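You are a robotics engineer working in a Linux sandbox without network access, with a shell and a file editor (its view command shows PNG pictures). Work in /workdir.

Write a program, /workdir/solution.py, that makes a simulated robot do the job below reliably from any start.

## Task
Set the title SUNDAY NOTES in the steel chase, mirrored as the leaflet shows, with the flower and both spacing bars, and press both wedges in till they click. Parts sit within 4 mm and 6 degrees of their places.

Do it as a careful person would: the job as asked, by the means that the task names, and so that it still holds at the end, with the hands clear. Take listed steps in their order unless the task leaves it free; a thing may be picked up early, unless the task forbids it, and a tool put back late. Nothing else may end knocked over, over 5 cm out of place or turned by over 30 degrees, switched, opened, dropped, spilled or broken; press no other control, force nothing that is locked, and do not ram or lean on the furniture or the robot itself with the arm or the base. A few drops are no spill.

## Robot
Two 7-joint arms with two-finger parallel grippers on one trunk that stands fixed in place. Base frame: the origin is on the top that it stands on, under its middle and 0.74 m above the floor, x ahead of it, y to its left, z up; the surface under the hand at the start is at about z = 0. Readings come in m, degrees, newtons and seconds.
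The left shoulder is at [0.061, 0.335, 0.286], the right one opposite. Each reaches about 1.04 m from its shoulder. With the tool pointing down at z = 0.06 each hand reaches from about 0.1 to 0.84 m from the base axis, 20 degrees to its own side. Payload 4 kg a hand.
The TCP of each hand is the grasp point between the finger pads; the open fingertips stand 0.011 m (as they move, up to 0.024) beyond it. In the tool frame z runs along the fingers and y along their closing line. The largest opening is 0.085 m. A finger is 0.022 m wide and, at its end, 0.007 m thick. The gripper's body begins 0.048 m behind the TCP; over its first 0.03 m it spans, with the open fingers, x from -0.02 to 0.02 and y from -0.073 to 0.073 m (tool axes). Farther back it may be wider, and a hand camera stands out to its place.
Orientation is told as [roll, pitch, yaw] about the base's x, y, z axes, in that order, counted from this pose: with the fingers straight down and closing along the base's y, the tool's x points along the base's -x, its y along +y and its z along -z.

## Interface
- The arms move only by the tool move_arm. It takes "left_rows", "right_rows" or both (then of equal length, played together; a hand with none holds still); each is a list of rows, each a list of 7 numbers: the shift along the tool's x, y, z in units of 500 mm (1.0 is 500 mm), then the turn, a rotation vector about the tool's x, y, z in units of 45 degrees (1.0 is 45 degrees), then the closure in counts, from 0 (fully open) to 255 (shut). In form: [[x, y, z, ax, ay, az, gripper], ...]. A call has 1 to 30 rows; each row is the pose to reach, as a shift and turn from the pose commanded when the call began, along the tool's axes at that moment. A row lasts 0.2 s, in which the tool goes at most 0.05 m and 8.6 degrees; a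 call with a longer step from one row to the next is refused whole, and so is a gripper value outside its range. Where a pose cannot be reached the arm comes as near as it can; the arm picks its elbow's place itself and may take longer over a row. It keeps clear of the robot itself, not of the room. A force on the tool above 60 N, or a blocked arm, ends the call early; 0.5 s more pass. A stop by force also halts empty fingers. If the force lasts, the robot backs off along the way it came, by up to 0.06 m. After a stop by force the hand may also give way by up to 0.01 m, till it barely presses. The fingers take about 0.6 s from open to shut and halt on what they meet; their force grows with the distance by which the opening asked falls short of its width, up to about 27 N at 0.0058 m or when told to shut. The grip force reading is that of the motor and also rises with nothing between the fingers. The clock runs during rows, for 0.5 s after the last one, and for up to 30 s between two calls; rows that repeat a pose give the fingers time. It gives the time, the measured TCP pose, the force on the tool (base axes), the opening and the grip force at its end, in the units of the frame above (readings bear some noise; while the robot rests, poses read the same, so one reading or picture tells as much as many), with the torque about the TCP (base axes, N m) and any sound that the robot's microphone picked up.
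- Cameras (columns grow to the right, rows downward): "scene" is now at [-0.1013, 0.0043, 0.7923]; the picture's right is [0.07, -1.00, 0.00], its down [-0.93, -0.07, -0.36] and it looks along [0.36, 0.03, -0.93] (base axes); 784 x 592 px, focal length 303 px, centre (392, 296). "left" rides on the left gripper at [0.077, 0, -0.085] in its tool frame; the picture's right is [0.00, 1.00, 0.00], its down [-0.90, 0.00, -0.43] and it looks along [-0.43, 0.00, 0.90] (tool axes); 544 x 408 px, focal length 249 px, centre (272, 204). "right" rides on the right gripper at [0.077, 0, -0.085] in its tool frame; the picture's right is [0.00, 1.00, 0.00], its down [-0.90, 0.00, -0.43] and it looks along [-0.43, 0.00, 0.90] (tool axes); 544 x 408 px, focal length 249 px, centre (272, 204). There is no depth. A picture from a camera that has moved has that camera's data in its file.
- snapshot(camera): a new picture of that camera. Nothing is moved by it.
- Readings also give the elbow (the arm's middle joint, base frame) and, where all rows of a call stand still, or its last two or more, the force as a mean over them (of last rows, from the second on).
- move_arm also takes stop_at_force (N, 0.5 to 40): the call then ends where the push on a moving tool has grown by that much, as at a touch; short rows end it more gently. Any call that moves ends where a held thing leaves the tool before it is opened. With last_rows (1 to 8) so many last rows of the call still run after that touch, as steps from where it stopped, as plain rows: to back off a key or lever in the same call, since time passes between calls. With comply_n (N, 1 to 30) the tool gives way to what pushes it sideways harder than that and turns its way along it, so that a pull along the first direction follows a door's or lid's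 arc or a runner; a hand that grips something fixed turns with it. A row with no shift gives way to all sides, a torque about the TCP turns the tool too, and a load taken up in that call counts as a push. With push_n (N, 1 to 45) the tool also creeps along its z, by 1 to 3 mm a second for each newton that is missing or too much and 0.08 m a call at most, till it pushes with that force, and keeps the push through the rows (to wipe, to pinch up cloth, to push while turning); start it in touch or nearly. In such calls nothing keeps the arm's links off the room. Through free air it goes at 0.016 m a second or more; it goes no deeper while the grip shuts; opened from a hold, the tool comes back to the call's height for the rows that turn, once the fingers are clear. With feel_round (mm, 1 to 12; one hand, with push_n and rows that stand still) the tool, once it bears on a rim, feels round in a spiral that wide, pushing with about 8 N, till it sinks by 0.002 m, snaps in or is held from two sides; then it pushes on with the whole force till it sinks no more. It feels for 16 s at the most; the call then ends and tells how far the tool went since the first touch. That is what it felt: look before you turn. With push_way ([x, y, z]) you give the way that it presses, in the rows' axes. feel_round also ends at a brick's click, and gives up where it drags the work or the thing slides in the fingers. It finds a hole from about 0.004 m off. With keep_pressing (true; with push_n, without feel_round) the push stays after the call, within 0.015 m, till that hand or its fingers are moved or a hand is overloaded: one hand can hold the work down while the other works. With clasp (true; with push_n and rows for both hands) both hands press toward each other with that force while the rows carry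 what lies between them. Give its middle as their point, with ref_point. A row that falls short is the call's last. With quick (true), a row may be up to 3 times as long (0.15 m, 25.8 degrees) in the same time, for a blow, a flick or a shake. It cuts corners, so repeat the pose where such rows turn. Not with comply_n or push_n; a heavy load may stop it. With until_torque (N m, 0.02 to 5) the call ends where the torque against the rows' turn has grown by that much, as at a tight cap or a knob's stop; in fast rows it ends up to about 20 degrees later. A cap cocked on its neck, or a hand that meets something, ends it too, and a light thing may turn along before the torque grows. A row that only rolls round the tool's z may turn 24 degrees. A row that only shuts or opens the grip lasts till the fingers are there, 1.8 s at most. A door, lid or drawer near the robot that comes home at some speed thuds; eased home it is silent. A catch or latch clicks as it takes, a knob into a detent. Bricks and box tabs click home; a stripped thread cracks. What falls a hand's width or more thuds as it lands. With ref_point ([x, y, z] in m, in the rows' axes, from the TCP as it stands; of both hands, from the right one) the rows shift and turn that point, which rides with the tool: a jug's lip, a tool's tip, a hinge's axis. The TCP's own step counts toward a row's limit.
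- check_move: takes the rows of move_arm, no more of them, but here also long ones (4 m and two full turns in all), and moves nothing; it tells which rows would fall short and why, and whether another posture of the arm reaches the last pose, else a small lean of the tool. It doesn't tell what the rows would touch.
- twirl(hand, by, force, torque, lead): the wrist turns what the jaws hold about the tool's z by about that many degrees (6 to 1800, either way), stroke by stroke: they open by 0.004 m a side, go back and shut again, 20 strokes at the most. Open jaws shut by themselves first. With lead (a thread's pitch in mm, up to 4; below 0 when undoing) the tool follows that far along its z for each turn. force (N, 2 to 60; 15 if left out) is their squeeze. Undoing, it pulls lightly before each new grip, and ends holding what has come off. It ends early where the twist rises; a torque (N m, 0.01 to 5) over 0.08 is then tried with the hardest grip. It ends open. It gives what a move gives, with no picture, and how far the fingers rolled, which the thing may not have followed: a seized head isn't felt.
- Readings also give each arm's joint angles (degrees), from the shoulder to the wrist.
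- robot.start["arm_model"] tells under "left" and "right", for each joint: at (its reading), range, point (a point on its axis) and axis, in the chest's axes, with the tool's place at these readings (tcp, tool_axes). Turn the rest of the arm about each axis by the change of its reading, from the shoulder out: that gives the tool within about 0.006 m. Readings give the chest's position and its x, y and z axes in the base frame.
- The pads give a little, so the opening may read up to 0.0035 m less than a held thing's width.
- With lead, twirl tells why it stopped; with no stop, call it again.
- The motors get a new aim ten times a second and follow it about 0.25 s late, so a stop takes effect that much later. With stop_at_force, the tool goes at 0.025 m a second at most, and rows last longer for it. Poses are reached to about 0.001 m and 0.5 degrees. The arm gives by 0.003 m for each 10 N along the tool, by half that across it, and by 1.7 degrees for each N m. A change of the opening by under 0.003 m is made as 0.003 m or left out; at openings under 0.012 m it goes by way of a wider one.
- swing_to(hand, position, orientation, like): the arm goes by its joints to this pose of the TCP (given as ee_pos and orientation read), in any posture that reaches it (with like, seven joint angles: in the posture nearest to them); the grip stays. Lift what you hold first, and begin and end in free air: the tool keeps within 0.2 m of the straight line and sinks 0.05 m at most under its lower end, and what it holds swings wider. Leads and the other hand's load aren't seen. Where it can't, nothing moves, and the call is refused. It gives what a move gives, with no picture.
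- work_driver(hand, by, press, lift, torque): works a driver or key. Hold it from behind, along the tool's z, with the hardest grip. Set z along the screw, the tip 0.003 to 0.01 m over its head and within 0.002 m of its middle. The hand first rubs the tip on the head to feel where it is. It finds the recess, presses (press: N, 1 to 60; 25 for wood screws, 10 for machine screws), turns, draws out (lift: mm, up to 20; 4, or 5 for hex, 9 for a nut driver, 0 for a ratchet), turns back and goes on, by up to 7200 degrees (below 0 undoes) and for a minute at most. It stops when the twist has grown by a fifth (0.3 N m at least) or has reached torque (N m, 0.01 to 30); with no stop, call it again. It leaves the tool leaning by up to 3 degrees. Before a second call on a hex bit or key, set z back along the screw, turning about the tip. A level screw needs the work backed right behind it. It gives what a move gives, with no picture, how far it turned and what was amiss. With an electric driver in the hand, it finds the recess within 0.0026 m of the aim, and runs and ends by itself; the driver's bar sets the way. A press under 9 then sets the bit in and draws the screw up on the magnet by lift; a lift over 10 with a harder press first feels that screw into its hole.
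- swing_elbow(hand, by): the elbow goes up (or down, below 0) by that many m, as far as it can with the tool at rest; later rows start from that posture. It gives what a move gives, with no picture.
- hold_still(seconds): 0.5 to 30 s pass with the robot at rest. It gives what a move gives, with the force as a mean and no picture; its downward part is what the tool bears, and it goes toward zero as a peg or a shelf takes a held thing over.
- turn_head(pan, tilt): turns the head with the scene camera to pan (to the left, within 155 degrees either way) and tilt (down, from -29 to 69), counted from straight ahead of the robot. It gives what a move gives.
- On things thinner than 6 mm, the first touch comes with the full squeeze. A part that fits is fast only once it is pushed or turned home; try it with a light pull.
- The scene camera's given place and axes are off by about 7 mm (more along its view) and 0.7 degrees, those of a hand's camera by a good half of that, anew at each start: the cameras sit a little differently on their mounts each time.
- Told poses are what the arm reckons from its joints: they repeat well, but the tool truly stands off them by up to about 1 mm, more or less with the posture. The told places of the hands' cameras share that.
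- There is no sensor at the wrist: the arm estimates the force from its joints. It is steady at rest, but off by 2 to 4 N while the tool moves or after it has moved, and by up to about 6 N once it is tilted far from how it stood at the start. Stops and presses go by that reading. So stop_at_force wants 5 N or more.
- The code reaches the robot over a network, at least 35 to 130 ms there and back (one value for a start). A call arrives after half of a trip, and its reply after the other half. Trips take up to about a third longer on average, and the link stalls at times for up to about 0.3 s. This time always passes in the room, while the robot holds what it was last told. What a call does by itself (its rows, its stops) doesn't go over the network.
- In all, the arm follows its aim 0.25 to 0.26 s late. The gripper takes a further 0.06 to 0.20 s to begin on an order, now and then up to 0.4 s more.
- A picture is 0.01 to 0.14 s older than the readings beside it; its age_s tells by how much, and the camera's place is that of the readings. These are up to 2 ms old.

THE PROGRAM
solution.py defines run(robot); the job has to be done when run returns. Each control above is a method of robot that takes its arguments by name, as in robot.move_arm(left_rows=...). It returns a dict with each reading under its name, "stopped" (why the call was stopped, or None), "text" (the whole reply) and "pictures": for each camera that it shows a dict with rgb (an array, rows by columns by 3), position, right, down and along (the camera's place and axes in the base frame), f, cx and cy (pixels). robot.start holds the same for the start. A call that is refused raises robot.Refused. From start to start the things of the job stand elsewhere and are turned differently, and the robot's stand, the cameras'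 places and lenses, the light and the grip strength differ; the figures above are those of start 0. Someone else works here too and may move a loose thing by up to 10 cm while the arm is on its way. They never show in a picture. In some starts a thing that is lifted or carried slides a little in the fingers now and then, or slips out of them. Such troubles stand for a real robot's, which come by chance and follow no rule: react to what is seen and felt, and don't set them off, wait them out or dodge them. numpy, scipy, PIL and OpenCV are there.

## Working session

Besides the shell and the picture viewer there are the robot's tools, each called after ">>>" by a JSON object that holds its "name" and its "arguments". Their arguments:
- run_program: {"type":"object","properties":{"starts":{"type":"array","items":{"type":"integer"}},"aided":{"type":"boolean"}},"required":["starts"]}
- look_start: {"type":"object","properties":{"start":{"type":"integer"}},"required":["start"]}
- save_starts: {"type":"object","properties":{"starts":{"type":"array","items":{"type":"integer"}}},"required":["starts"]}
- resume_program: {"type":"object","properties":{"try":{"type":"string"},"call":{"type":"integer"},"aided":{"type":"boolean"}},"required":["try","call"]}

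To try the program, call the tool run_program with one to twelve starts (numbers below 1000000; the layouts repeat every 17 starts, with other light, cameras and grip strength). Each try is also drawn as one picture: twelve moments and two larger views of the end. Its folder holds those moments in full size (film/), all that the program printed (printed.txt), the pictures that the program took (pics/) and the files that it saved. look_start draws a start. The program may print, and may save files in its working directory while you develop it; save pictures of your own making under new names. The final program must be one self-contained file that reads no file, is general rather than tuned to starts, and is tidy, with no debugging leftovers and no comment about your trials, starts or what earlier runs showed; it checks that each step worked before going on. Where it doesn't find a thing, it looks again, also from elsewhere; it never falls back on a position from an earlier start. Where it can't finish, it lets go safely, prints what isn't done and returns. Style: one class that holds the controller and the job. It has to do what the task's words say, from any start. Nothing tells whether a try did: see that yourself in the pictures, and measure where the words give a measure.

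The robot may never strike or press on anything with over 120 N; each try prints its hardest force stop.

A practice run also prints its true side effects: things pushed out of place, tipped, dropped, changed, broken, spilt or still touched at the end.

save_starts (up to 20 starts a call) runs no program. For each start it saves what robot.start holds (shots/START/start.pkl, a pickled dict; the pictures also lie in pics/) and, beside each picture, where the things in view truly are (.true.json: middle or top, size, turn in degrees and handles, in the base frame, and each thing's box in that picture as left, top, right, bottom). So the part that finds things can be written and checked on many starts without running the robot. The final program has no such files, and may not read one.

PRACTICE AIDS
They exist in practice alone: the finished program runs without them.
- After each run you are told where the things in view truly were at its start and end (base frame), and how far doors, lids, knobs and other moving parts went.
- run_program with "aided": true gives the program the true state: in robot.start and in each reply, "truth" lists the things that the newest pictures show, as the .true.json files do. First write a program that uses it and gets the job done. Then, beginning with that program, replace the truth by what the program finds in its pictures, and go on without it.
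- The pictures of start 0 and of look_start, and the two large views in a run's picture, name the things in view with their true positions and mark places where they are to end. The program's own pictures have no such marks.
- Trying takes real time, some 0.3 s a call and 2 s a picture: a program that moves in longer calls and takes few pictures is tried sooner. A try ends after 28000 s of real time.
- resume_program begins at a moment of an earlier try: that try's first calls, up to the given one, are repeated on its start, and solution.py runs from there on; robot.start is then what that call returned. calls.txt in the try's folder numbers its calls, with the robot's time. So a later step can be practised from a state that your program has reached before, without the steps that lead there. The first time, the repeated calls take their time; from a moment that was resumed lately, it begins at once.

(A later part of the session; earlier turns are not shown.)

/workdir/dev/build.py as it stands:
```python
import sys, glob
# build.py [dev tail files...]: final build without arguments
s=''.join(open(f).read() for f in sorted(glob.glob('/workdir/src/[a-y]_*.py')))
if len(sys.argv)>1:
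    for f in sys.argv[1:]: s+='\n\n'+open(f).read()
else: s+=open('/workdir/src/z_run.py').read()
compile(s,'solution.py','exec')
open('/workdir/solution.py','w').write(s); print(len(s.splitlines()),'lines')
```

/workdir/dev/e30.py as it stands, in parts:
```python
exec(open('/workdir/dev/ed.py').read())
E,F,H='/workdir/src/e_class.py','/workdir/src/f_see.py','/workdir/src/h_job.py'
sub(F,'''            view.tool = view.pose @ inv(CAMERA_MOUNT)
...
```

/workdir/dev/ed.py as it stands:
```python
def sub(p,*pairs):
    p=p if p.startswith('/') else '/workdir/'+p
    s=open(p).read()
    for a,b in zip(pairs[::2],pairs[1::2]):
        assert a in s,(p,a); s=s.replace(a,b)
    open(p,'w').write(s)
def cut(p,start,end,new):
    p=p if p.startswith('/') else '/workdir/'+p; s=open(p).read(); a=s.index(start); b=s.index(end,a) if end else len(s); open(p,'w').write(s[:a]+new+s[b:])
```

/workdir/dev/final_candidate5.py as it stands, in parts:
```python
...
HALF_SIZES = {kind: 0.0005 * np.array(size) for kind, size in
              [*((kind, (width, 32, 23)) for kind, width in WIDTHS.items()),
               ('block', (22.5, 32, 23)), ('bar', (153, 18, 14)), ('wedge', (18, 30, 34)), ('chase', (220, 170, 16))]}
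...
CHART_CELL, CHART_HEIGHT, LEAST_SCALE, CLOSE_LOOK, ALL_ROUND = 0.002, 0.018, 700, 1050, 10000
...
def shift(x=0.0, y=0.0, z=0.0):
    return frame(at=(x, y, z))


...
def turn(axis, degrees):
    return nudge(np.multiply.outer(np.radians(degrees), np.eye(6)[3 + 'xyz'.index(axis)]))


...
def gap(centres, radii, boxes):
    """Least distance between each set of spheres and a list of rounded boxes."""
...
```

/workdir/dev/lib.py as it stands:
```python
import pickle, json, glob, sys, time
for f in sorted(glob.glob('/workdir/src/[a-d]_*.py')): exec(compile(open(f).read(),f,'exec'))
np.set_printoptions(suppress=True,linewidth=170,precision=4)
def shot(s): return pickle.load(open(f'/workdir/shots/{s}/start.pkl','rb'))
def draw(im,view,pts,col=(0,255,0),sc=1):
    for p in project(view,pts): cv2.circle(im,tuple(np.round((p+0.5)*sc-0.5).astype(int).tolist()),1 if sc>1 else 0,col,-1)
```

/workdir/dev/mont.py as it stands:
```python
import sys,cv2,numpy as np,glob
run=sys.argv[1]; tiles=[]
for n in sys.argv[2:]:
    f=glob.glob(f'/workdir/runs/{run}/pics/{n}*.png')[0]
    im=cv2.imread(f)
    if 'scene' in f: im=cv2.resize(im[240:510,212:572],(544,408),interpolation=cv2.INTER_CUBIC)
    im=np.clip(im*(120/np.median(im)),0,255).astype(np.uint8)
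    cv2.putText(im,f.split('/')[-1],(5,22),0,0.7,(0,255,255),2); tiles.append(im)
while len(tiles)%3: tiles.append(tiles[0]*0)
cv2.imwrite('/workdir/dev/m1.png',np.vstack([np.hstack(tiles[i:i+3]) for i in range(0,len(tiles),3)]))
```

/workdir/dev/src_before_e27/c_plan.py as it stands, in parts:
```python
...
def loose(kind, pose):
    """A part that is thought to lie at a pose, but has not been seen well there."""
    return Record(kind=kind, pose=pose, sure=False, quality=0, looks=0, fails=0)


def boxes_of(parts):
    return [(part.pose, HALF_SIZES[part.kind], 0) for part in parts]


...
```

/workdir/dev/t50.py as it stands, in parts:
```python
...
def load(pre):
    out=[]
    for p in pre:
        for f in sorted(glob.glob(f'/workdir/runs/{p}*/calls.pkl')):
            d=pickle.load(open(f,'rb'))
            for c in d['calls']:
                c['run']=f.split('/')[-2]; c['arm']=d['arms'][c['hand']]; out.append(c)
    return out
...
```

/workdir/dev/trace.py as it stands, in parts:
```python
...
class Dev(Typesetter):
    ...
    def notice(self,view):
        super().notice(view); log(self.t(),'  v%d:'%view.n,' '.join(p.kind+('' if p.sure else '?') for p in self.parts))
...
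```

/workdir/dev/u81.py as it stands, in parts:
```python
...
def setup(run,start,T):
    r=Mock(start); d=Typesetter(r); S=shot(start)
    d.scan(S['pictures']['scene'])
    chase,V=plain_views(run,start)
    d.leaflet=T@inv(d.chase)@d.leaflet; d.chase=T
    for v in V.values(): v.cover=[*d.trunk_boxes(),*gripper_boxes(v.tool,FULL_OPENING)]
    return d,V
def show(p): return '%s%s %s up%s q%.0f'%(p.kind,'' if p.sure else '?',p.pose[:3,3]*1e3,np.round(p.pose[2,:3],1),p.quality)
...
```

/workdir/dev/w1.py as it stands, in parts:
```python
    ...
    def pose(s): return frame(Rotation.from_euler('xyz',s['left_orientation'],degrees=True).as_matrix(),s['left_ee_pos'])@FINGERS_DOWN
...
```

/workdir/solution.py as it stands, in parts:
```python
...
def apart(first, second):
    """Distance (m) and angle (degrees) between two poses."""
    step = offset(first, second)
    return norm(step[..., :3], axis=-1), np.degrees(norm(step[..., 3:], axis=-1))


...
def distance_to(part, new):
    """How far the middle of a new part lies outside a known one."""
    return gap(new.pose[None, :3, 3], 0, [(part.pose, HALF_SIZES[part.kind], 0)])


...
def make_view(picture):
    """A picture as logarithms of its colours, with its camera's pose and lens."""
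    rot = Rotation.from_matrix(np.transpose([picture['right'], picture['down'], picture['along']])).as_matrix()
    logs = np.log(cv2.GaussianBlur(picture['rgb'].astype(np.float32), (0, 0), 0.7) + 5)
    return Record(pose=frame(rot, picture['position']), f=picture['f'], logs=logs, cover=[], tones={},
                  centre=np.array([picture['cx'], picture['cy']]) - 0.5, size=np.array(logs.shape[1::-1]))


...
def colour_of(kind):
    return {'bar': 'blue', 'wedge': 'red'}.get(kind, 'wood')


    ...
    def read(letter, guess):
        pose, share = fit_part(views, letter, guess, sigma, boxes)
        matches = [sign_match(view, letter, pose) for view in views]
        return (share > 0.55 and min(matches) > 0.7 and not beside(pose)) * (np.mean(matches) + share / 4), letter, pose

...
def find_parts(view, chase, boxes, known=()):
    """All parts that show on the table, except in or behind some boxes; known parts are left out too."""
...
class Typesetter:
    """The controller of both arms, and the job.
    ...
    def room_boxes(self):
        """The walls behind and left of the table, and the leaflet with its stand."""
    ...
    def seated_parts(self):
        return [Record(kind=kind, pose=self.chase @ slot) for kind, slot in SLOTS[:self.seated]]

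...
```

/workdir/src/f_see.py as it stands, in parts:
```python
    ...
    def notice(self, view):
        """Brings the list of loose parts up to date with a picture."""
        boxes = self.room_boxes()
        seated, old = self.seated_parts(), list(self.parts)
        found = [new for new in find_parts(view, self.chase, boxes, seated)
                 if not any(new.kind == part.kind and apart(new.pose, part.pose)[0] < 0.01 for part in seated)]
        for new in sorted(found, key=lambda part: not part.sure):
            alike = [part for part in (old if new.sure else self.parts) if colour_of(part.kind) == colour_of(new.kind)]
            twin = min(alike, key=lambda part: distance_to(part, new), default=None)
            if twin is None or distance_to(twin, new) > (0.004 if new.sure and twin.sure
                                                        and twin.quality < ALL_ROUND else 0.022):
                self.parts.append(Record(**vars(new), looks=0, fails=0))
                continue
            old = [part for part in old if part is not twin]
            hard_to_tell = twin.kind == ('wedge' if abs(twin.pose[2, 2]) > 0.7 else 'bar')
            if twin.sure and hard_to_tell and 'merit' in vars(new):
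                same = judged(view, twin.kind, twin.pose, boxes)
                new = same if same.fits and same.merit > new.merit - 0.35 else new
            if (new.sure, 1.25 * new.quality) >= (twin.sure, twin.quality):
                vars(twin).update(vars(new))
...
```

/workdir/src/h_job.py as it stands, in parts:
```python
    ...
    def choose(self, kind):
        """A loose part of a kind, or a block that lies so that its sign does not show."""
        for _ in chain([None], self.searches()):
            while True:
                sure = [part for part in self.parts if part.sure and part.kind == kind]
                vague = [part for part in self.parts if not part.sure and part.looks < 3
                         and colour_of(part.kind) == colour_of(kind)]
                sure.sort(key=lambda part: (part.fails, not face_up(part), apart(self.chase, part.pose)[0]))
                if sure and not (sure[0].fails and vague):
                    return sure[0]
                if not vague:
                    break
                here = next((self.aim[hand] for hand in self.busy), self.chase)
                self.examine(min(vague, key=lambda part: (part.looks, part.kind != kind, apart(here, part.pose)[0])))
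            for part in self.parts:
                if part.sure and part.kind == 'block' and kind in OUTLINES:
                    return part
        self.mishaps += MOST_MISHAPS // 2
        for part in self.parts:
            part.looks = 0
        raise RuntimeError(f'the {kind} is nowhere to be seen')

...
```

```bash
cd /workdir && cat src/c_plan.py; sed -n 1,148p src/d_vision.py
```

```text
# ---------------------------------------------------------------- places and grasps

def slots():
    """Kind and pose (chase frame) of every part, in the leaflet's order."""
    places, wedges = [], []
    for letters, y in zip(ROWS, (POCKET[1] - 0.016, POCKET[1] - 0.066)):
        x = POCKET[0]
        for kind in letters:
            places.append((kind, shift(x - HALF_SIZES[kind][0], y, FLOOR + HALF_SIZES[kind][2])))
            x -= 2 * HALF_SIZES[kind][0]
        places.append(('bar', shift(0, y - 0.025, FLOOR + HALF_SIZES['bar'][2])))
        wedges.append(('wedge', shift((x - POCKET[0]) / 2, y, FLOOR + HALF_SIZES['wedge'][2])))
    return places + wedges


SLOTS = slots()
HOVER = shift(z=-0.045)
STANDOFFS = [shift(x, y, -0.085) for x, y in ((-0.015, 0.04), (-0.015, -0.04), (0.02, 0.04), (0.02, -0.04), (0, 0))]
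QUARTER_TURNS = frame(np.round(Rotation.create_group('O').as_matrix()))


def corners_of(kind, pose):
    """The corners of seven cross-sections of a part."""
    return mapped(pose, grid(np.linspace(-1, 1, 7), (-1, 1), (-1, 1)) * HALF_SIZES[kind])


def grounded(kind, pose, table=0.0):
    """The pose, lifted if it would put a corner of the part into the table."""
    return shift(z=max(0, table - corners_of(kind, pose)[:, 2].min())) @ pose


def distance_to(part, new):
    """How far the middle of a new part lies outside a known one."""
    return gap(new.pose[None, :3, 3], 0, [(part.pose, HALF_SIZES[part.kind], 0)])


def loose(kind, pose):
    """A part that is thought to lie at a pose, but has not been seen well there."""
    return Record(kind=kind, pose=pose, sure=False, quality=0, looks=0, fails=0)


def boxes_of(parts):
    return [(part.pose, HALF_SIZES[part.kind], 0) for part in parts]


def twins(kind, pose):
    """The poses in which a part looks the same."""
    return [pose, pose @ turn('z', 180)] if kind in REVERSIBLE else [pose]


def face_up(part):
    return part.pose[2, 2] > 0.7


def upright_frames(pose):
    """The four frames in a part that are square to it and whose z axis points up."""
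    return QUARTER_TURNS[np.argsort(-(pose @ QUARTER_TURNS)[:, 2, 2])[:4]]


def grasps_on(kind, box, leans, low, limit=0.011, cost=0.0):
    """Grasps that close along the y axis of a frame in a part, with the fingers leaning to point along its x axis.

    The fingers' lowest corner is `low` above the part's bottom, and their tips no farther than `limit` along x.
    """
    half = np.abs(box[:3, :3].T) @ HALF_SIZES[kind]
    for lean in leans:
        dip = FINGER_WIDTH / 2 * np.sin(np.radians(lean))
        tips = box @ shift(min(dip, limit), 0, low - half[2] + abs(dip)) @ turn('y', -lean)
        for spin in (0, 180):
            pose = tips @ turn('z', spin) @ FINGERS_DOWN @ shift(z=-tip_reach(2 * half[1]))
            yield Record(pose=pose, width=2 * half[1], box=box, cost=cost + abs(lean) / 40)


def setting_grasps(kind, slot):
    """Grasps with which the fingers stay clear of the rim and of the neighbours when a part goes into its slot."""
    grasps = []
    for lean, room in ((0, 0.002), (10, 0.002), (-10, 0.003), (20, 0.001), (-20, 0.002)):
        if kind == 'bar':
            grasps += grasps_on(kind, np.eye(4), [lean], BAR_GRIP, 0.00022 * min(lean, 5) - 0.0735, abs(lean) / 40)
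        else:
            low, room = (0.019, 0.001) if kind == 'wedge' else (0.013 if slot[1, 3] > 0 else 0.0148, room)
            grasps += grasps_on(kind, np.eye(4), [lean], low, HALF_SIZES[kind][0] - FINGER_WIDTH / 2 - room)
    return grasps


def moving_grasps(kind, pose):
    """Grasps for taking a part from where it lies to somewhere better, askew ones included."""
    grasps = []
    for box in upright_frames(pose):
        half = np.abs(box[:3, :3].T) @ HALF_SIZES[kind]
        if half[1] < 0.03:
            deep, shallow = max(LOWEST_TIPS, 2 * half[2] - 0.016), 2 * half[2] - 0.007
            grasps += grasps_on(kind, box, (0, 15, 30, 45, 60), deep)
            grasps += grasps_on(kind, box, (0, 15), shallow, cost=0.6)
            grasps += grasps_on(kind, box, (0, 20, -20), shallow, -0.07 if kind == 'bar' else -0.004, 1.5)
            for skew in (12, -12, 24, -24):
                for grasp in grasps_on(kind, box, (45, 60), deep, cost=1 + abs(skew) / 12):
                    grasp.pose = box @ turn('z', skew) @ inv(box) @ grasp.pose
                    grasps.append(grasp)
    return grasps


def rolling_grasps(kind, pose):
    """Grasps with which a part can be rolled by a quarter turn, towards standing face up."""
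    grasps = []
    for box in upright_frames(pose):
        half = np.abs(box[:3, :3].T) @ HALF_SIZES[kind]
        if half[1] < 0.03 and (box[2, 0] < -0.5 or (box[2, 2] < -0.5 and abs(box[1, 1]) > 0.5)):
            for lean in (35, 55):
                limit = half[0] - LOWEST_TIPS - FINGER_WIDTH / 2 * np.cos(np.radians(lean))
                grasps += grasps_on(kind, box, [lean], LOWEST_TIPS, limit)
    return grasps


def tipping_grasps(pose):
    """Grasps on a bar that lies on its side, each with the tool's pose that leans it over one of its lower edges."""
    for box in upright_frames(pose):
        for grasp in grasps_on('bar', box, [0], 0.0125) if abs(box[0, 0]) > 0.5 else ():
            edge = box @ shift(0, *HALF_SIZES['bar'][:0:-1] * (1, -1))
            grasp.tipped = edge @ turn('x', -TIPPING) @ inv(edge) @ grasp.pose
            yield grasp


def dragging_grasps(kind, pose):
    """Places for the shut fingers on top of a part."""
    for box, y in product(upright_frames(pose), (0, 0.005, -0.005)):
        top = box @ shift(0, y, np.abs(box[:3, 2]) @ HALF_SIZES[kind])
        yield Record(pose=top @ FINGERS_DOWN @ shift(z=-tip_reach(0.012)), top=top, width=0.0, cost=100 * abs(y))


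def squared(part_in_tool):
    """How a part lies in the hand once the fingers have centred it and turned it parallel to themselves."""
    across = part_in_tool[:3, np.abs(part_in_tool[1, :3]).argmax()]
    rot = Rotation.align_vectors([(0, np.sign(across[1]), 0)], [across])[0].as_matrix()
    return frame(rot @ part_in_tool[:3, :3], part_in_tool[:3, 3] * (1, 0, 1))


def slanted(x, y, left, right):
    """A bar's pose in its slot's frame, from its shift and the heights of its ends in millimetres."""
    slope = np.degrees(np.arcsin((left - right) / (2000 * HALF_SIZES['bar'][0])))
    return shift(*0.001 * np.array([x, y, (left + right) / 2])) @ turn('y', slope)


def way_in(kind):
    """A part's way into its slot (slot frame).

    A block goes down at some distance, against the far side, and then up to its neighbour without pressing on it,
    since a row with an open side buckles.
    """
    if kind == 'bar':
        return np.array([slanted(-4, -8, 36, 36), slanted(0.8, 0, 6.5, 0)])
    if kind == 'wedge':
        return frame(at=0.001 * np.array([(-0.2, 0, 30), (-0.2, 0, 24), (-0.2, 0, 1)]))
    return frame(at=0.001 * np.array([(-5, -4, 33), (-5, -4, 20), (-5, -4, 1), (-5, 1.2, 1), (-0.5, 0.3, 0.8)]))


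# ---------------------------------------------------------------- pictures

PROBES = nudge(1e-5 * np.eye(6))
WEAKEST_EDGE = 0.025


def make_view(picture):
    """A picture as logarithms of its colours, with its camera's pose and lens."""
    rot = Rotation.from_matrix(np.transpose([picture['right'], picture['down'], picture['along']])).as_matrix()
    logs = np.log(cv2.GaussianBlur(picture['rgb'].astype(np.float32), (0, 0), 0.7) + 5)
    return Record(pose=frame(rot, picture['position']), f=picture['f'], logs=logs, cover=[], tones={},
                  centre=np.array([picture['cx'], picture['cy']]) - 0.5, size=np.array(logs.shape[1::-1]))


def tone(view, name):
    if name not in view.tones:
        view.tones[name] = view.logs @ np.float32(TONES[name])
    return view.tones[name]


def project(view, points):
    local = (points - view.pose[:3, 3]) @ view.pose[:3, :3]
    return local[..., :2] / np.maximum(local[..., 2:], 1e-3) * view.f + view.centre


def ground(view, pixels, height):
    """Where the rays through some pixels come down to a given height."""
    flat = (np.asarray(pixels) - view.centre) / view.f
    rays = flat @ view.pose[:3, :2].T + view.pose[:3, 2]
    return view.pose[:3, 3] + rays * (height - view.pose[2, 3]) / np.minimum(rays[..., 2:], -1e-3)


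def sample(image, pixels):
    return map_coordinates(image, [pixels[..., 1], pixels[..., 0]], order=1, mode='nearest')


def crossing(view, points, box):
    """At which shares of their way the rays to some points enter and leave a box."""
    (pose, half, rounding), eye = box, view.pose[:3, 3]
    start, ray = (eye - pose[:3, 3]) @ pose[:3, :3], (points - eye) @ pose[:3, :3] + 1e-12
    middle, width = -start / ray, np.add(half, rounding) / np.abs(ray)
    return (middle - width).max(-1), (middle + width).min(-1)


def visible(view, points, boxes=()):
    """Which points lie in the picture, hidden neither by the robot nor by one of the boxes."""
    pixels = project(view, points)
    seen = ((pixels > 2) & (pixels < view.size - 3)).all(-1)
    for box in [*view.cover, *boxes]:
        enter, leave = crossing(view, points, box)
        hidden = seen & (enter < leave) & (enter < 0.995) & (leave > 0)
        if box[2] > 0.03:
            shares = np.linspace(enter[hidden], leave[hidden], 7, axis=-1).clip(0, 1)[..., None]
            hidden[hidden] = gap(shares * points[hidden][:, None] + (1 - shares) * view.pose[:3, 3], 0.002, [box]) < 0
        seen &= ~hidden
    return seen


def table_colour(view, points, boxes=()):
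    """The commonest colour at some points of the table."""
    pixels = np.round(project(view, points[visible(view, points, boxes)])).astype(int)
    logs = view.logs[pixels[:, 1], pixels[:, 0]]
    hues = logs - logs.mean(1, keepdims=True)
    alike = norm(hues[:, None] - hues[::max(1, len(hues) // 100)], axis=2) < 0.05
    return np.median(logs[alike[:, alike.sum(0).argmax()]], 0)


def rectangle(low, high, height=0.0):
    return np.array([(low[0], low[1], height), (high[0], low[1], height),
                     (high[0], high[1], height), (low[0], high[1], height)])


def along(segments, spacing, margin=0.1):
    """Points and directions along line segments."""
    points, ways = [], []
    for start, end in segments:
        count = max(1, int(round(norm(end - start) / spacing)))
        points.append(start + np.outer(margin + (1 - 2 * margin) * (np.arange(count) + 0.5) / count, end - start))
        ways.append(np.tile(unit(end - start), (count, 1)))
    return np.concatenate(points), np.concatenate(ways)


def around(corners, spacing):
    """Points and directions along a closed polygon."""
    return along(zip(corners, np.roll(corners, -1, 0)), spacing)


def silhouette(view, pose, corners):
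    """The corners of a convex body that bound it in a view, counter-clockwise as seen."""
    pixels = project(view, mapped(pose, corners)).astype(np.float32)
    return corners[cv2.convexHull(pixels, clockwise=True, returnPoints=False)[:, 0]]


def find_edges(view, pose, name, points, ways, reach):
    """For model points, the nearby picture edges where a tone is higher on the left: pixels, normals, strengths."""
    pixels = project(view, mapped(pose, points))
    tangents = unit(project(view, mapped(pose, points + 1e-4 * ways)) - pixels)
    normals = tangents[:, ::-1] * (1, -1)
    steps = np.arange(-reach - 1.5, reach + 1.51, 0.5)
    lines = pixels[:, None] + normals[:, None] * steps[:, None]
    strip = np.float32(lines[:, :, None] + tangents[:, None, None] * [[-1], [0], [1]]).reshape(len(lines), -1, 2)
    logs = cv2.remap(view.logs, strip, None, cv2.INTER_LINEAR, borderMode=cv2.BORDER_REPLICATE)
    logs = logs.reshape(len(lines), -1, 3, 3).mean(2)
    profile, rows = logs @ TONES[name], np.arange(len(lines))[:, None]
    slope = profile[:, 2:] - profile[:, :-2]
    rough = (slope * (1 - 0.3 * (steps[1:-1] / reach) ** 2))[:, 2:-2].argmax(1)[:, None] + 2
    colours = np.exp(logs)
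    change = colours[:, 2:] - colours[:, :-2]
    steepness = (change * change[rows, rough]).sum(-1)
    best = rough - 2 + steepness[rows, np.clip(rough + np.arange(-2, 3), 1, slope.shape[1] - 2)].argmax(1)[:, None]
    before, peak, after = steepness[rows, np.clip(best + np.arange(-1, 2), 0, slope.shape[1] - 1)].T
    fine = np.clip(0.25 * (before - after) / np.minimum(before - 2 * peak + after, -1e-9), -0.5, 0.5)
    return pixels + normals * (steps[best[:, 0] + 1] + fine)[:, None], normals, slope[rows, rough][:, 0]


def fit_edges(views, model, pose, sigma, reaches, boxes=(), prior=None, pivot=np.eye(4)):
    """Moves a model till its edges lie on those in the pictures.

    model(view, pose) lists (tone, points, directions); sigma tells how far the pose may stray from the prior, along
    and about the axes of a pivot in the model. Returns the pose and the share of the points in sight that fit.
    """
    prior = pose if prior is None else prior
    for reach in reaches:
        sets, total = [], 0
        for view in views:
            for name, points, ways in model(view, pose):
                seen = visible(view, mapped(pose, points), boxes)
                if not seen.any():
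                    continue
                pixels, normals, strength = find_edges(view, pose, name, points[seen], ways[seen], reach)
                clear = strength > WEAKEST_EDGE
                sets.append((view, points[seen][clear], pixels[clear], normals[clear]))
                total += seen.sum()
        if total < 8:
            return pose, 0.0
        for _ in range(3):
            probed = np.concatenate([[pose], pose @ PROBES])
            misses = np.concatenate([((project(view, mapped(probed, points)) - pixels) * normals).sum(-1)
                                     for view, points, pixels, normals in sets], 1)
            strays = offset(prior @ pivot, probed @ pivot) / sigma
            weights = 1 / np.sqrt(1 + (misses[0] / max(0.5, reach / 4)) ** 2) / max(1.0, reach / 3)
            errors = np.concatenate([misses * weights, strays], 1)
            pose = pose @ nudge(-1e-5 * np.linalg.lstsq((errors[1:] - errors[0]).T, errors[0], rcond=None)[0])
    return pose, (np.abs(misses[0]) < 1.0).sum() / total
```

```bash
cd /workdir && nproc && ls runs/076_start415962/pics | grep png | sed 's/.png//; s/_left/L/; s/_right/R/; s/_scene/SCENE/' | tr '\n' ' '; cat dev/replay.py | head -40
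```

```text
2
000L 000R 000SCENE 005SCENE 009L 015R 019R 023R 026R 029R 034R 037R 040R 044R 048R 051R 054R 059R 062R 078R 080R 090R 099R 103R 105R 114R 123R 127R 129R 142R 146R 149R 153R 156R 159R 163R 166R 170R 173R 177R 185L 188L 190L 198L 206L 210L 212L 227L 231L 234L 237L 245R 247R 261R 265R 268R 271R 274R 277R 292R 295R 298R 301R 306R 308R 322R 325R 327R 341R 344R 347R 350R 354R 358R 360R 374R 381R 384R 387R 392R 394R 407R 411R 414R 417R 421R 423R 437R 440R 443R 446R 454L 456L 469L 472L 474L 482L 490L 494L 496L 511L 513L 521L 529L 536R 538R 551R 553R 561R 569R 572R 578L 581L 583L 591L 605L 608L 611L 613L 620L 628L 631L 634L 641L 649L 655R 657R 665R 674R 677R 679R 687R 695R 699R 701R 708R 717R 724L 726L 734L 742L 745L 748L 755R 757R 765R 778R 781R 784R 787R 790R 793R 797R 800R 802R 816R 818R 825R 841R 844R 847R 850R 853R 855R 868R 871R 874R 877R 881R 883R 897R 899R 906R 921R exec(open('/workdir/dev/lib.py').read())
def loadview(run,n):
    run,_,st=str(run).partition(':'); f=glob.glob(f'/workdir/runs/{int(run):03d}_start{st or "*"}/v{n:03d}.pkl')[0]; e=pickle.load(open(f,'rb'))
    v=make_view(e['pic']); v.pose=e['pose']; v.tool=e['tool']; v.cover=e['cover']; v.logs=v.logs-e['colour']; v.e=e; return v
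def overlay(v,items=(),chase=None,sc=1):
    im=cv2.resize(v.e['pic']['rgb'][...,::-1].copy(),None,fx=sc,fy=sc,interpolation=cv2.INTER_CUBIC)
    for kind,pose in items:
        for n,p,w in part_edges(kind)(v,pose):
            q=mapped(pose,p); s=visible(v,q); draw(im,v,q[s],(0,255,0),sc); draw(im,v,q[~s],(255,0,255),sc)
    if chase is not None:
        for n,p,w in chase_edges(v,chase): draw(im,v,mapped(chase,p),(0,255,255),sc)
    return im
def crop(v,items,at,half=45,sc=4):
    c=project(v,np.array([at]))[0]; im=overlay(v,items,None,sc); return cv2.getRectSubPix(im,(2*half*sc,2*half*sc),tuple((c*sc).tolist()))
def tile(ims,cols,out='/workdir/dev/m1.png'):
    H=max(i.shape[0] for i in ims); W=max(i.shape[1] for i in ims); ims=[cv2.copyMakeBorder(i,0,H-i.shape[0],0,W-i.shape[1],0) for i in ims]
    ims+=[ims[0]*0]*(-len(ims)%cols); cv2.imwrite(out,np.vstack([np.hstack(ims[i:i+cols]) for i in range(0,len(ims),cols)]))
if __name__=='__main__' and sys.argv[0].endswith('replay.py'):
    run=sys.argv[1]; ims=[]
    for n in sys.argv[2:]:
        v=loadview(run,int(n)); items=[(p.kind,p.pose) for p in v.e['parts']]
        l=v.e['load'].get(v.e['camera'])
        if l: items.append((l.kind,v.tool@l.pose))
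        im=overlay(v,items,v.e['chase']); cv2.putText(im,'v'+n,(3,14),0,0.5,(0,255,255)); ims.append(im)
    tile(ims,min(3,len(ims)))
```

```bash
cd /workdir && python dev/mont.py 076_start415962 034 040 048 054 062 142 149 163 173 177 185 188
```

```text
(no output)
```

View /workdir/dev/m1.png

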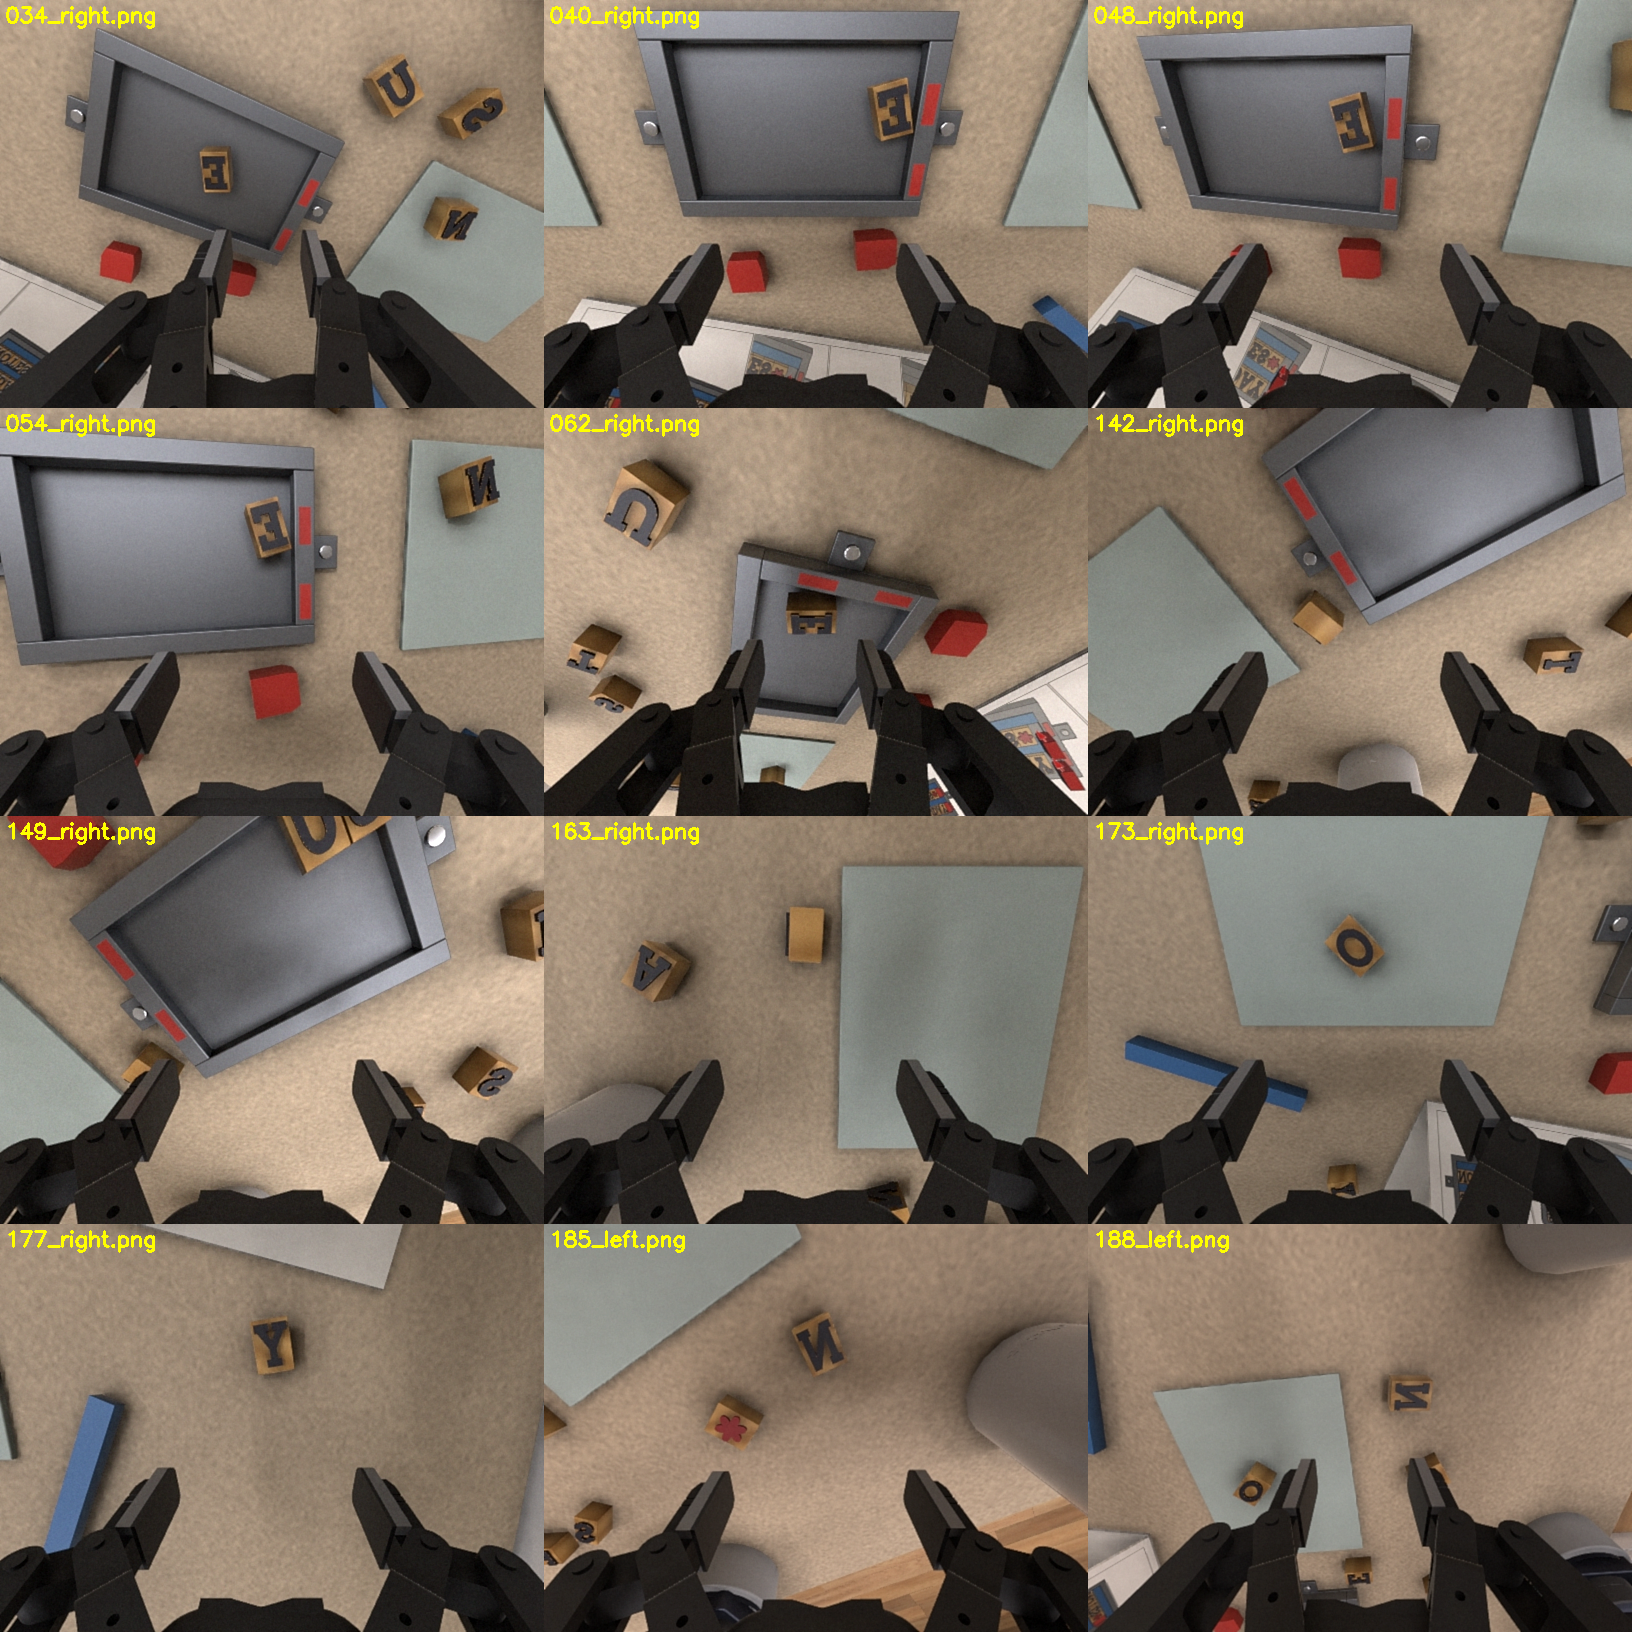

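```bash
cd /workdir && ls -d runs/*/ | while read r; do [ -f $r/v005.pkl ] && echo $r; done | tail -50 | tr '\n' ' '; cat > dev/u82.py <<'EOF'
import sys, os, glob, re, pickle, copy
src=''.join(open(f).read() for f in sorted(glob.glob('/workdir/src/[a-y]_*.py')))
exec(compile(src,'solution.py','exec'))
np.set_printoptions(suppress=True,linewidth=170,precision=0)
cv2.setNumThreads(1)
out=[]
for r in sys.argv[2:]:
    ns=[int(x) for x in re.findall(r'  v(\d+):',open(r+'/trace.txt').read())]
    for n in ns:
        e=pickle.load(open(f'{r}/v{n:03d}.pkl','rb'))
        if e['camera']=='scene' or e['chase'] is None: continue
        v=make_view(e['pic']); v.pose=e['pose']; v.tool=e['tool']; v.cover=e['cover']; v.logs=v.logs-e['colour']
        d=Typesetter.__new__(Typesetter); d.chase,d.leaflet,d.seated=e['chase'],e['leaflet'],e['seated']
        seated=d.seated_parts()
        found=[new for new in find_parts(v,d.chase,d.room_boxes(),seated) if not any(new.kind==p.kind and apart(new.pose,p.pose)[0]<0.01 for p in seated)]
        out.append(dict(run=r,n=n,found=found,parts=e['parts'],seated=e['seated']))
pickle.dump(out,open(sys.argv[1],'wb')); print(len(out))
EOF
export OMP_NUM_THREADS=1 OPENBLAS_NUM_THREADS=1
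(timeout 550 python dev/u82.py dev/found_a.pkl runs/072_start40007 runs/072_start39 runs/072_start41004 runs/075_start40026 &
timeout 550 python dev/u82.py dev/found_b.pkl runs/072_start41005 runs/072_start41010 runs/072_start41013 runs/075_start90210; wait)
```

```text
runs/048_start185/ runs/048_start186/ runs/048_start187/ runs/048_start188/ runs/048_start189/ runs/048_start190/ runs/051_start1015/ runs/051_start2048/ runs/053_start191/ runs/053_start192/ runs/053_start193/ runs/053_start194/ runs/053_start195/ runs/053_start196/ runs/058_start191/ runs/058_start197/ runs/058_start198/ runs/058_start199/ runs/058_start260/ runs/058_start261/ runs/058_start262/ runs/058_start263/ runs/058_start264/ runs/058_start265/ runs/058_start266/ runs/058_start269/ runs/060_start272/ runs/060_start274/ runs/060_start275/ runs/060_start276/ runs/060_start277/ runs/060_start279/ runs/060_start280/ runs/060_start284/ runs/060_start285/ runs/060_start286/ runs/060_start287/ runs/060_start288/ runs/067_start8470/ runs/068_start31854/ runs/072_start39/ runs/072_start40007/ runs/072_start41004/ runs/072_start41005/ runs/072_start41010/ runs/072_start41013/ runs/075_start40026/ runs/075_start90210/ runs/117_start12/ runs/118_start12/ 147
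159
```

```bash
cd /workdir && export OMP_NUM_THREADS=1 OPENBLAS_NUM_THREADS=1
time (timeout 570 python dev/u82.py dev/found_c.pkl runs/058_* &
timeout 570 python dev/u82.py dev/found_d.pkl runs/060_*; wait)
cat > dev/u83.py <<'EOF'
import sys, os, glob, re, pickle, copy
src=''.join(open(f).read() for f in sorted(glob.glob('/workdir/src/[a-y]_*.py')))
exec(compile(src,'solution.py','exec'))
np.set_printoptions(suppress=True,linewidth=170,precision=0)
A=sum((pickle.load(open(f,'rb')) for f in glob.glob('dev/found_?.pkl')),[]); print(len(A),'views',sum(len(a['found']) for a in A),'finds')
for a in A:
    F=a['found']
    for i,new in enumerate(F):
        if new.sure: continue
        oth=[p for j,p in enumerate(F) if j!=i and (p.sure or j<i) and colour_of(p.kind)==colour_of(new.kind)]
        if not oth: continue
        tw=min(oth,key=lambda p:distance_to(p,new)); g=distance_to(tw,new)
        if g<0.022:
            old=[p for p in a['parts'] if colour_of(p.kind)==colour_of(new.kind)]
            o=min(old,key=lambda p:distance_to(p,new),default=None)
            print(a['run'][5:],a['n'],new.kind,'q%.0f'%new.quality,new.pose[:3,3]*1e3,'by',tw.kind,tw.sure,'%.0f'%(1e3*g),'old',o and (o.kind,o.sure,round(1e3*distance_to(o,new))))
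EOF
python dev/u83.py | head -90
```

```text
440
438
1184 views 3192 finds
real	5m36.080s
user	10m25.813s
sys	0m4.347s
```

```bash
cd /workdir && cmp solution.py dev/final_candidate5.py && echo same; export OMP_NUM_THREADS=1 OPENBLAS_NUM_THREADS=1
sed -e "s/ns=\[int(x) for x in re.findall.*/ns=[int(f[-7:-4]) for f in glob.glob(r+'\/v*.pkl') if os.path.getsize(f)>1.2e6]/" -e "s/if e\['camera'\]=='scene' or/if e['camera']!='scene' or/" dev/u82.py > dev/u84.py
ls -l runs/072_start39/v00[0-3].pkl
mkdir -p dev/hand_found && mv dev/found_?.pkl dev/hand_found/
(timeout 500 python dev/u84.py dev/found_a.pkl runs/058_* runs/072_* runs/053_* &
timeout 500 python dev/u84.py dev/found_b.pkl runs/060_* runs/075_* runs/048_*; wait); python dev/u83.py | head -60
```

```text
same
-rw-r--r-- 1 agent agent  670237 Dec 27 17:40 runs/072_start39/v000.pkl
-rw-r--r-- 1 agent agent 1397087 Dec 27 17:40 runs/072_start39/v001.pkl
-rw-r--r-- 1 agent agent  670237 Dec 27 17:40 runs/072_start39/v002.pkl
-rw-r--r-- 1 agent agent  670237 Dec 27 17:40 runs/072_start39/v003.pkl
27
35
62 views 899 finds
```

```bash
cd /workdir && grep -n "distance_to" src/*.py; cp -r src dev/src_before_e31; cat > dev/e31.py <<'EOF'
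exec(open('/workdir/dev/ed.py').read())
C,F,H='/workdir/src/c_plan.py','/workdir/src/f_see.py','/workdir/src/h_job.py'
sub(C,'''def distance_to(part, new):
    """How far the middle of a new part lies outside a known one."""
    return gap(new.pose[None, :3, 3], 0, [(part.pose, HALF_SIZES[part.kind], 0)])
''','''def nearest_alike(parts, new):
    """Of some parts, the nearest one with a new part's colour, and how far the new one's middle lies outside it."""
    alike = [part for part in parts if colour_of(part.kind) == colour_of(new.kind)]
    distances = [gap(new.pose[None, :3, 3], 0, [box]) for box in boxes_of(alike)]
    return min(zip(alike, distances), key=lambda pair: pair[1], default=(None, np.inf))
''')
sub(F,'''        """Brings the list of loose parts up to date with a picture."""
''','''        """Brings the list of loose parts up to date with a picture. A known part accounts for one find at most."""
''')
sub(F,'''        for new in sorted(found, key=lambda part: not part.sure):
            alike = [part for part in (old if new.sure else self.parts) if colour_of(part.kind) == colour_of(new.kind)]
            twin = min(alike, key=lambda part: distance_to(part, new), default=None)
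            if twin is None or distance_to(twin, new) > (0.004 if new.sure and twin.sure
                                                        and twin.quality < ALL_ROUND else 0.022):
''','''        for new in sorted(found, key=lambda part: (not part.sure, nearest_alike(old, part)[1])):
            twin, distance = nearest_alike(old, new)
            if twin is None or distance > (0.004 if new.sure and twin.sure and twin.quality < ALL_ROUND else 0.022):
''')
sub(H,'''        for part in self.parts:
            part.looks = 0
''','''        self.parts = [loose(part.kind, part.pose) for part in self.parts]
''')
sub(H,'''        """A loose part of a kind, or a block that lies so that its sign does not show."""
''','''        """A loose part of a kind, or a block that lies so that its sign does not show.

        If there is none, all parts are to be looked at afresh.
        """
''')
EOF
python dev/e31.py && cat dev/resume.py dev/rs.py; sed -n 205,225p runs/076_start860427/calls.txt; ls runs/076_start860427/pics | grep png | sed -n 44,50p; awk '{print $4}' runs/076_start860427/calls.txt | sed -n 200,232p | tr '\n' ' '
```

```text
src/c_plan.py:34:def distance_to(part, new):
src/f_see.py:74:            twin = min(alike, key=lambda part: distance_to(part, new), default=None)
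src/f_see.py:75:            if twin is None or distance_to(twin, new) > (0.004 if new.sure and twin.sure
# tail for resume_program: needs START, SEATED
class Resumed(Dev):
    def __init__(self,robot):
        shot=pickle.load(open('/workdir/shots/%d/start.pkl'%START,'rb')); now=dict(robot.start)
        class P:
            start=shot
            def __getattr__(s,k): return getattr(robot,k)
        super().__init__(P()); self.scan(shot['pictures']['scene'])
        for h in HANDS: self.view(h,shot['pictures'][h])
        self.state={**self.state,**now}; self.aim={h:self.tool(h) for h in HANDS}; self.opening={h:self.state[h+'_grip_width'] for h in HANDS}; self.resting={h:self.joints(h) for h in HANDS}
        self.seated=SEATED; self.late=self.in_doubt=True
    late=False
    def scan(self,picture=None):
        if not self.late: return super().scan(picture)
        self.overview=self.view('scene'); return True
    def sight_chase(self,hand):
        view=self.look_at('chase',self.chase@shift(z=RIM/2),(0.22,0.26,0.3),[hand])
        if view:
            g=self.chase@frame(at=grid(*[np.arange(-0.018,0.02,0.006)]*2,[0]))
            p=max((fit_edges([view],chase_edges,x,np.array([0.01,0.01,0.002,0.003,0.003,0.1]),(6,4,2)) for x in g),key=lambda f:f[1])[0]
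            self.chase=self.chases[hand]=self.fit_chase(view,p,0.004)
        return view
    def view(self,camera,picture=None):
        if self.late and picture is not None and camera!='scene': return None
        return super().view(camera,None if self.late else picture)
DEV=Resumed
START,SEATED=31854,15
205 346.4 s move_arm
206 348.3 s move_arm
207 349.8 s move_arm
208 350.8 s move_arm
209 351.1 s check_move
210 353.0 s move_arm
211 354.5 s move_arm
212 355.3 s move_arm
213 356.2 s check_move
214 360.1 s move_arm
215 360.2 s snapshot
216 363.4 s check_move
217 365.6 s move_arm
218 365.7 s snapshot
219 368.8 s swing_to
220 371.3 s swing_to
221 371.5 s snapshot
222 383.0 s check_move
223 386.5 s move_arm
224 386.6 s snapshot
225 388.1 s check_move
219_left.png
233_left.png
236_left.png
239_left.png
250_left.png
254_left.png
257_scene.png
check_move move_arm snapshot move_arm snapshot move_arm move_arm move_arm move_arm check_move move_arm move_arm move_arm check_move move_arm snapshot check_move move_arm snapshot swing_to swing_to snapshot check_move move_arm snapshot check_move move_arm snapshot check_move move_arm snapshot check_move move_arm 
```

```bash
cd /workdir && cat > dev/u85.py <<'EOF'
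s=open('/workdir/dev/u81.py').read(); exec(s[:s.index("if __name__")])
d,V=setup('076_start860427',860427,shift(0.305,0.15,0)@turn('z',-90)); d.seated=3
for first in ([],[loose('D',shift(0.27,0.06,0.014))]):
    d.parts=[]; d.notice(V[236]); d.parts=[p for p in d.parts if p.kind!='D']+first
    for n in (250,254,264,277,280,287,290):
        d.notice(V[n]); print(n,[show(p) for p in d.parts if norm(p.pose[:2,3]-(0.25,0.02))<0.07])
EOF
python dev/u85.py; echo "START,SEATED=860427,3" > dev/rs.py; python dev/build.py dev/trace.py dev/rs.py dev/resume.py
```

```text
2270 linesTraceback (most recent call last):
  File "/workdir/dev/u85.py", line 1, in <module>
    s=open('/workdir/dev/u81.py').read(); exec(s[:s.index("if __name__")])
                                          ~~~~^^^^^^^^^^^^^^^^^^^^^^^^^^^^
  File "<string>", line 4
    m=open('/workdir/dev/mock.py').read(); exec(m[m.index('class Mock'):m.index("
                                                                                ^
SyntaxError: unterminated string literal (detected at line 4)
```

>>> {"name": "resume_program", "arguments": {"try": "076_start860427", "call": 221, "aided": true}}

```text
start 860427: the program ran to its end; ended at 1368 s after 657 calls; force stops 0; side effects: none; picture: runs/078_start860427/film.png
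truly, at the start (base frame, m): letter s block middle [0.137, 0.055, 0.012], turned -140.0 degrees; letter u block middle [0.194, 0.253, 0.012], turned 152.0 degrees; letter n block middle [0.169, -0.21, 0.012], turned -96.0 degrees; letter y block middle [0.579, -0.15, 0.012], turned 9.0 degrees; spacing bar middle [0.521, 0.447, 0.007], turned -129.0 degrees; letter n block middle [0.262, 0.358, 0.017], turned 108.0 degrees; letter o block middle [0.318, -0.135, 0.017], turned -45.0 degrees; letter t block middle [0.136, 0.123, 0.012], turned 155.0 degrees; letter e block middle [0.299, 0.159, 0.016], turned 113.0 degrees; letter s block middle [0.186, 0.317, 0.012], turned 63.0 degrees; flower block middle [0.152, -0.125, 0.012], turned -64.0 degrees; spacing bar middle [0.433, -0.255, 0.007], turned -114.0 degrees; locking wedge middle [0.429, 0.101, 0.009], turned -176.0 degrees; locking wedge middle [0.405, 0.212, 0.009], turned 96.0 degrees; leaflet middle [0.609, 0.115, 0.133], turned -103.0 degrees; type board middle [0.305, -0.125, 0.003], turned -90.0 degrees
truly, at the end (base frame, m): letter s block middle [0.34, 0.082, 0.016], turned -90.0 degrees; letter u block middle [0.34, 0.103, 0.016], turned -90.0 degrees; letter n block middle [0.289, 0.085, 0.016], turned -90.0 degrees; letter d block middle [0.34, 0.151, 0.016], turned -90.0 degrees; letter a block middle [0.34, 0.173, 0.016], turned -90.0 degrees; letter y block middle [0.34, 0.197, 0.016], turned -90.0 degrees; spacing bar middle [0.315, 0.15, 0.011], turned 90.0 degrees; letter n block middle [0.34, 0.127, 0.016], turned -90.0 degrees; letter o block middle [0.289, 0.109, 0.016], turned -90.0 degrees; letter t block middle [0.289, 0.132, 0.016], turned -90.0 degrees; letter e block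 middle [0.289, 0.153, 0.016], turned -90.0 degrees; letter s block middle [0.29, 0.172, 0.016], turned -90.0 degrees; flower block middle [0.29, 0.195, 0.016], turned -90.0 degrees; spacing bar middle [0.264, 0.15, 0.011], turned -90.0 degrees; locking wedge middle [0.289, 0.218, 0.021], turned 90.0 degrees; locking wedge middle [0.339, 0.218, 0.021], turned 90.0 degrees
Trouble: stopped in row 17 (left hand): the held thing left the tool; the commanded pose is now the measured one
Trouble: stopped in row 9 (left hand): the held thing left the tool; the commanded pose is now the measured one
Trouble: the bar is not in the left hand
The title is set, and both wedges have clicked.
truth of 16 worst mm/yaw/tilt [1.1 0.1 0. ] clicks 2
seated 16 time 1368 pictures 128 cpu 153
```

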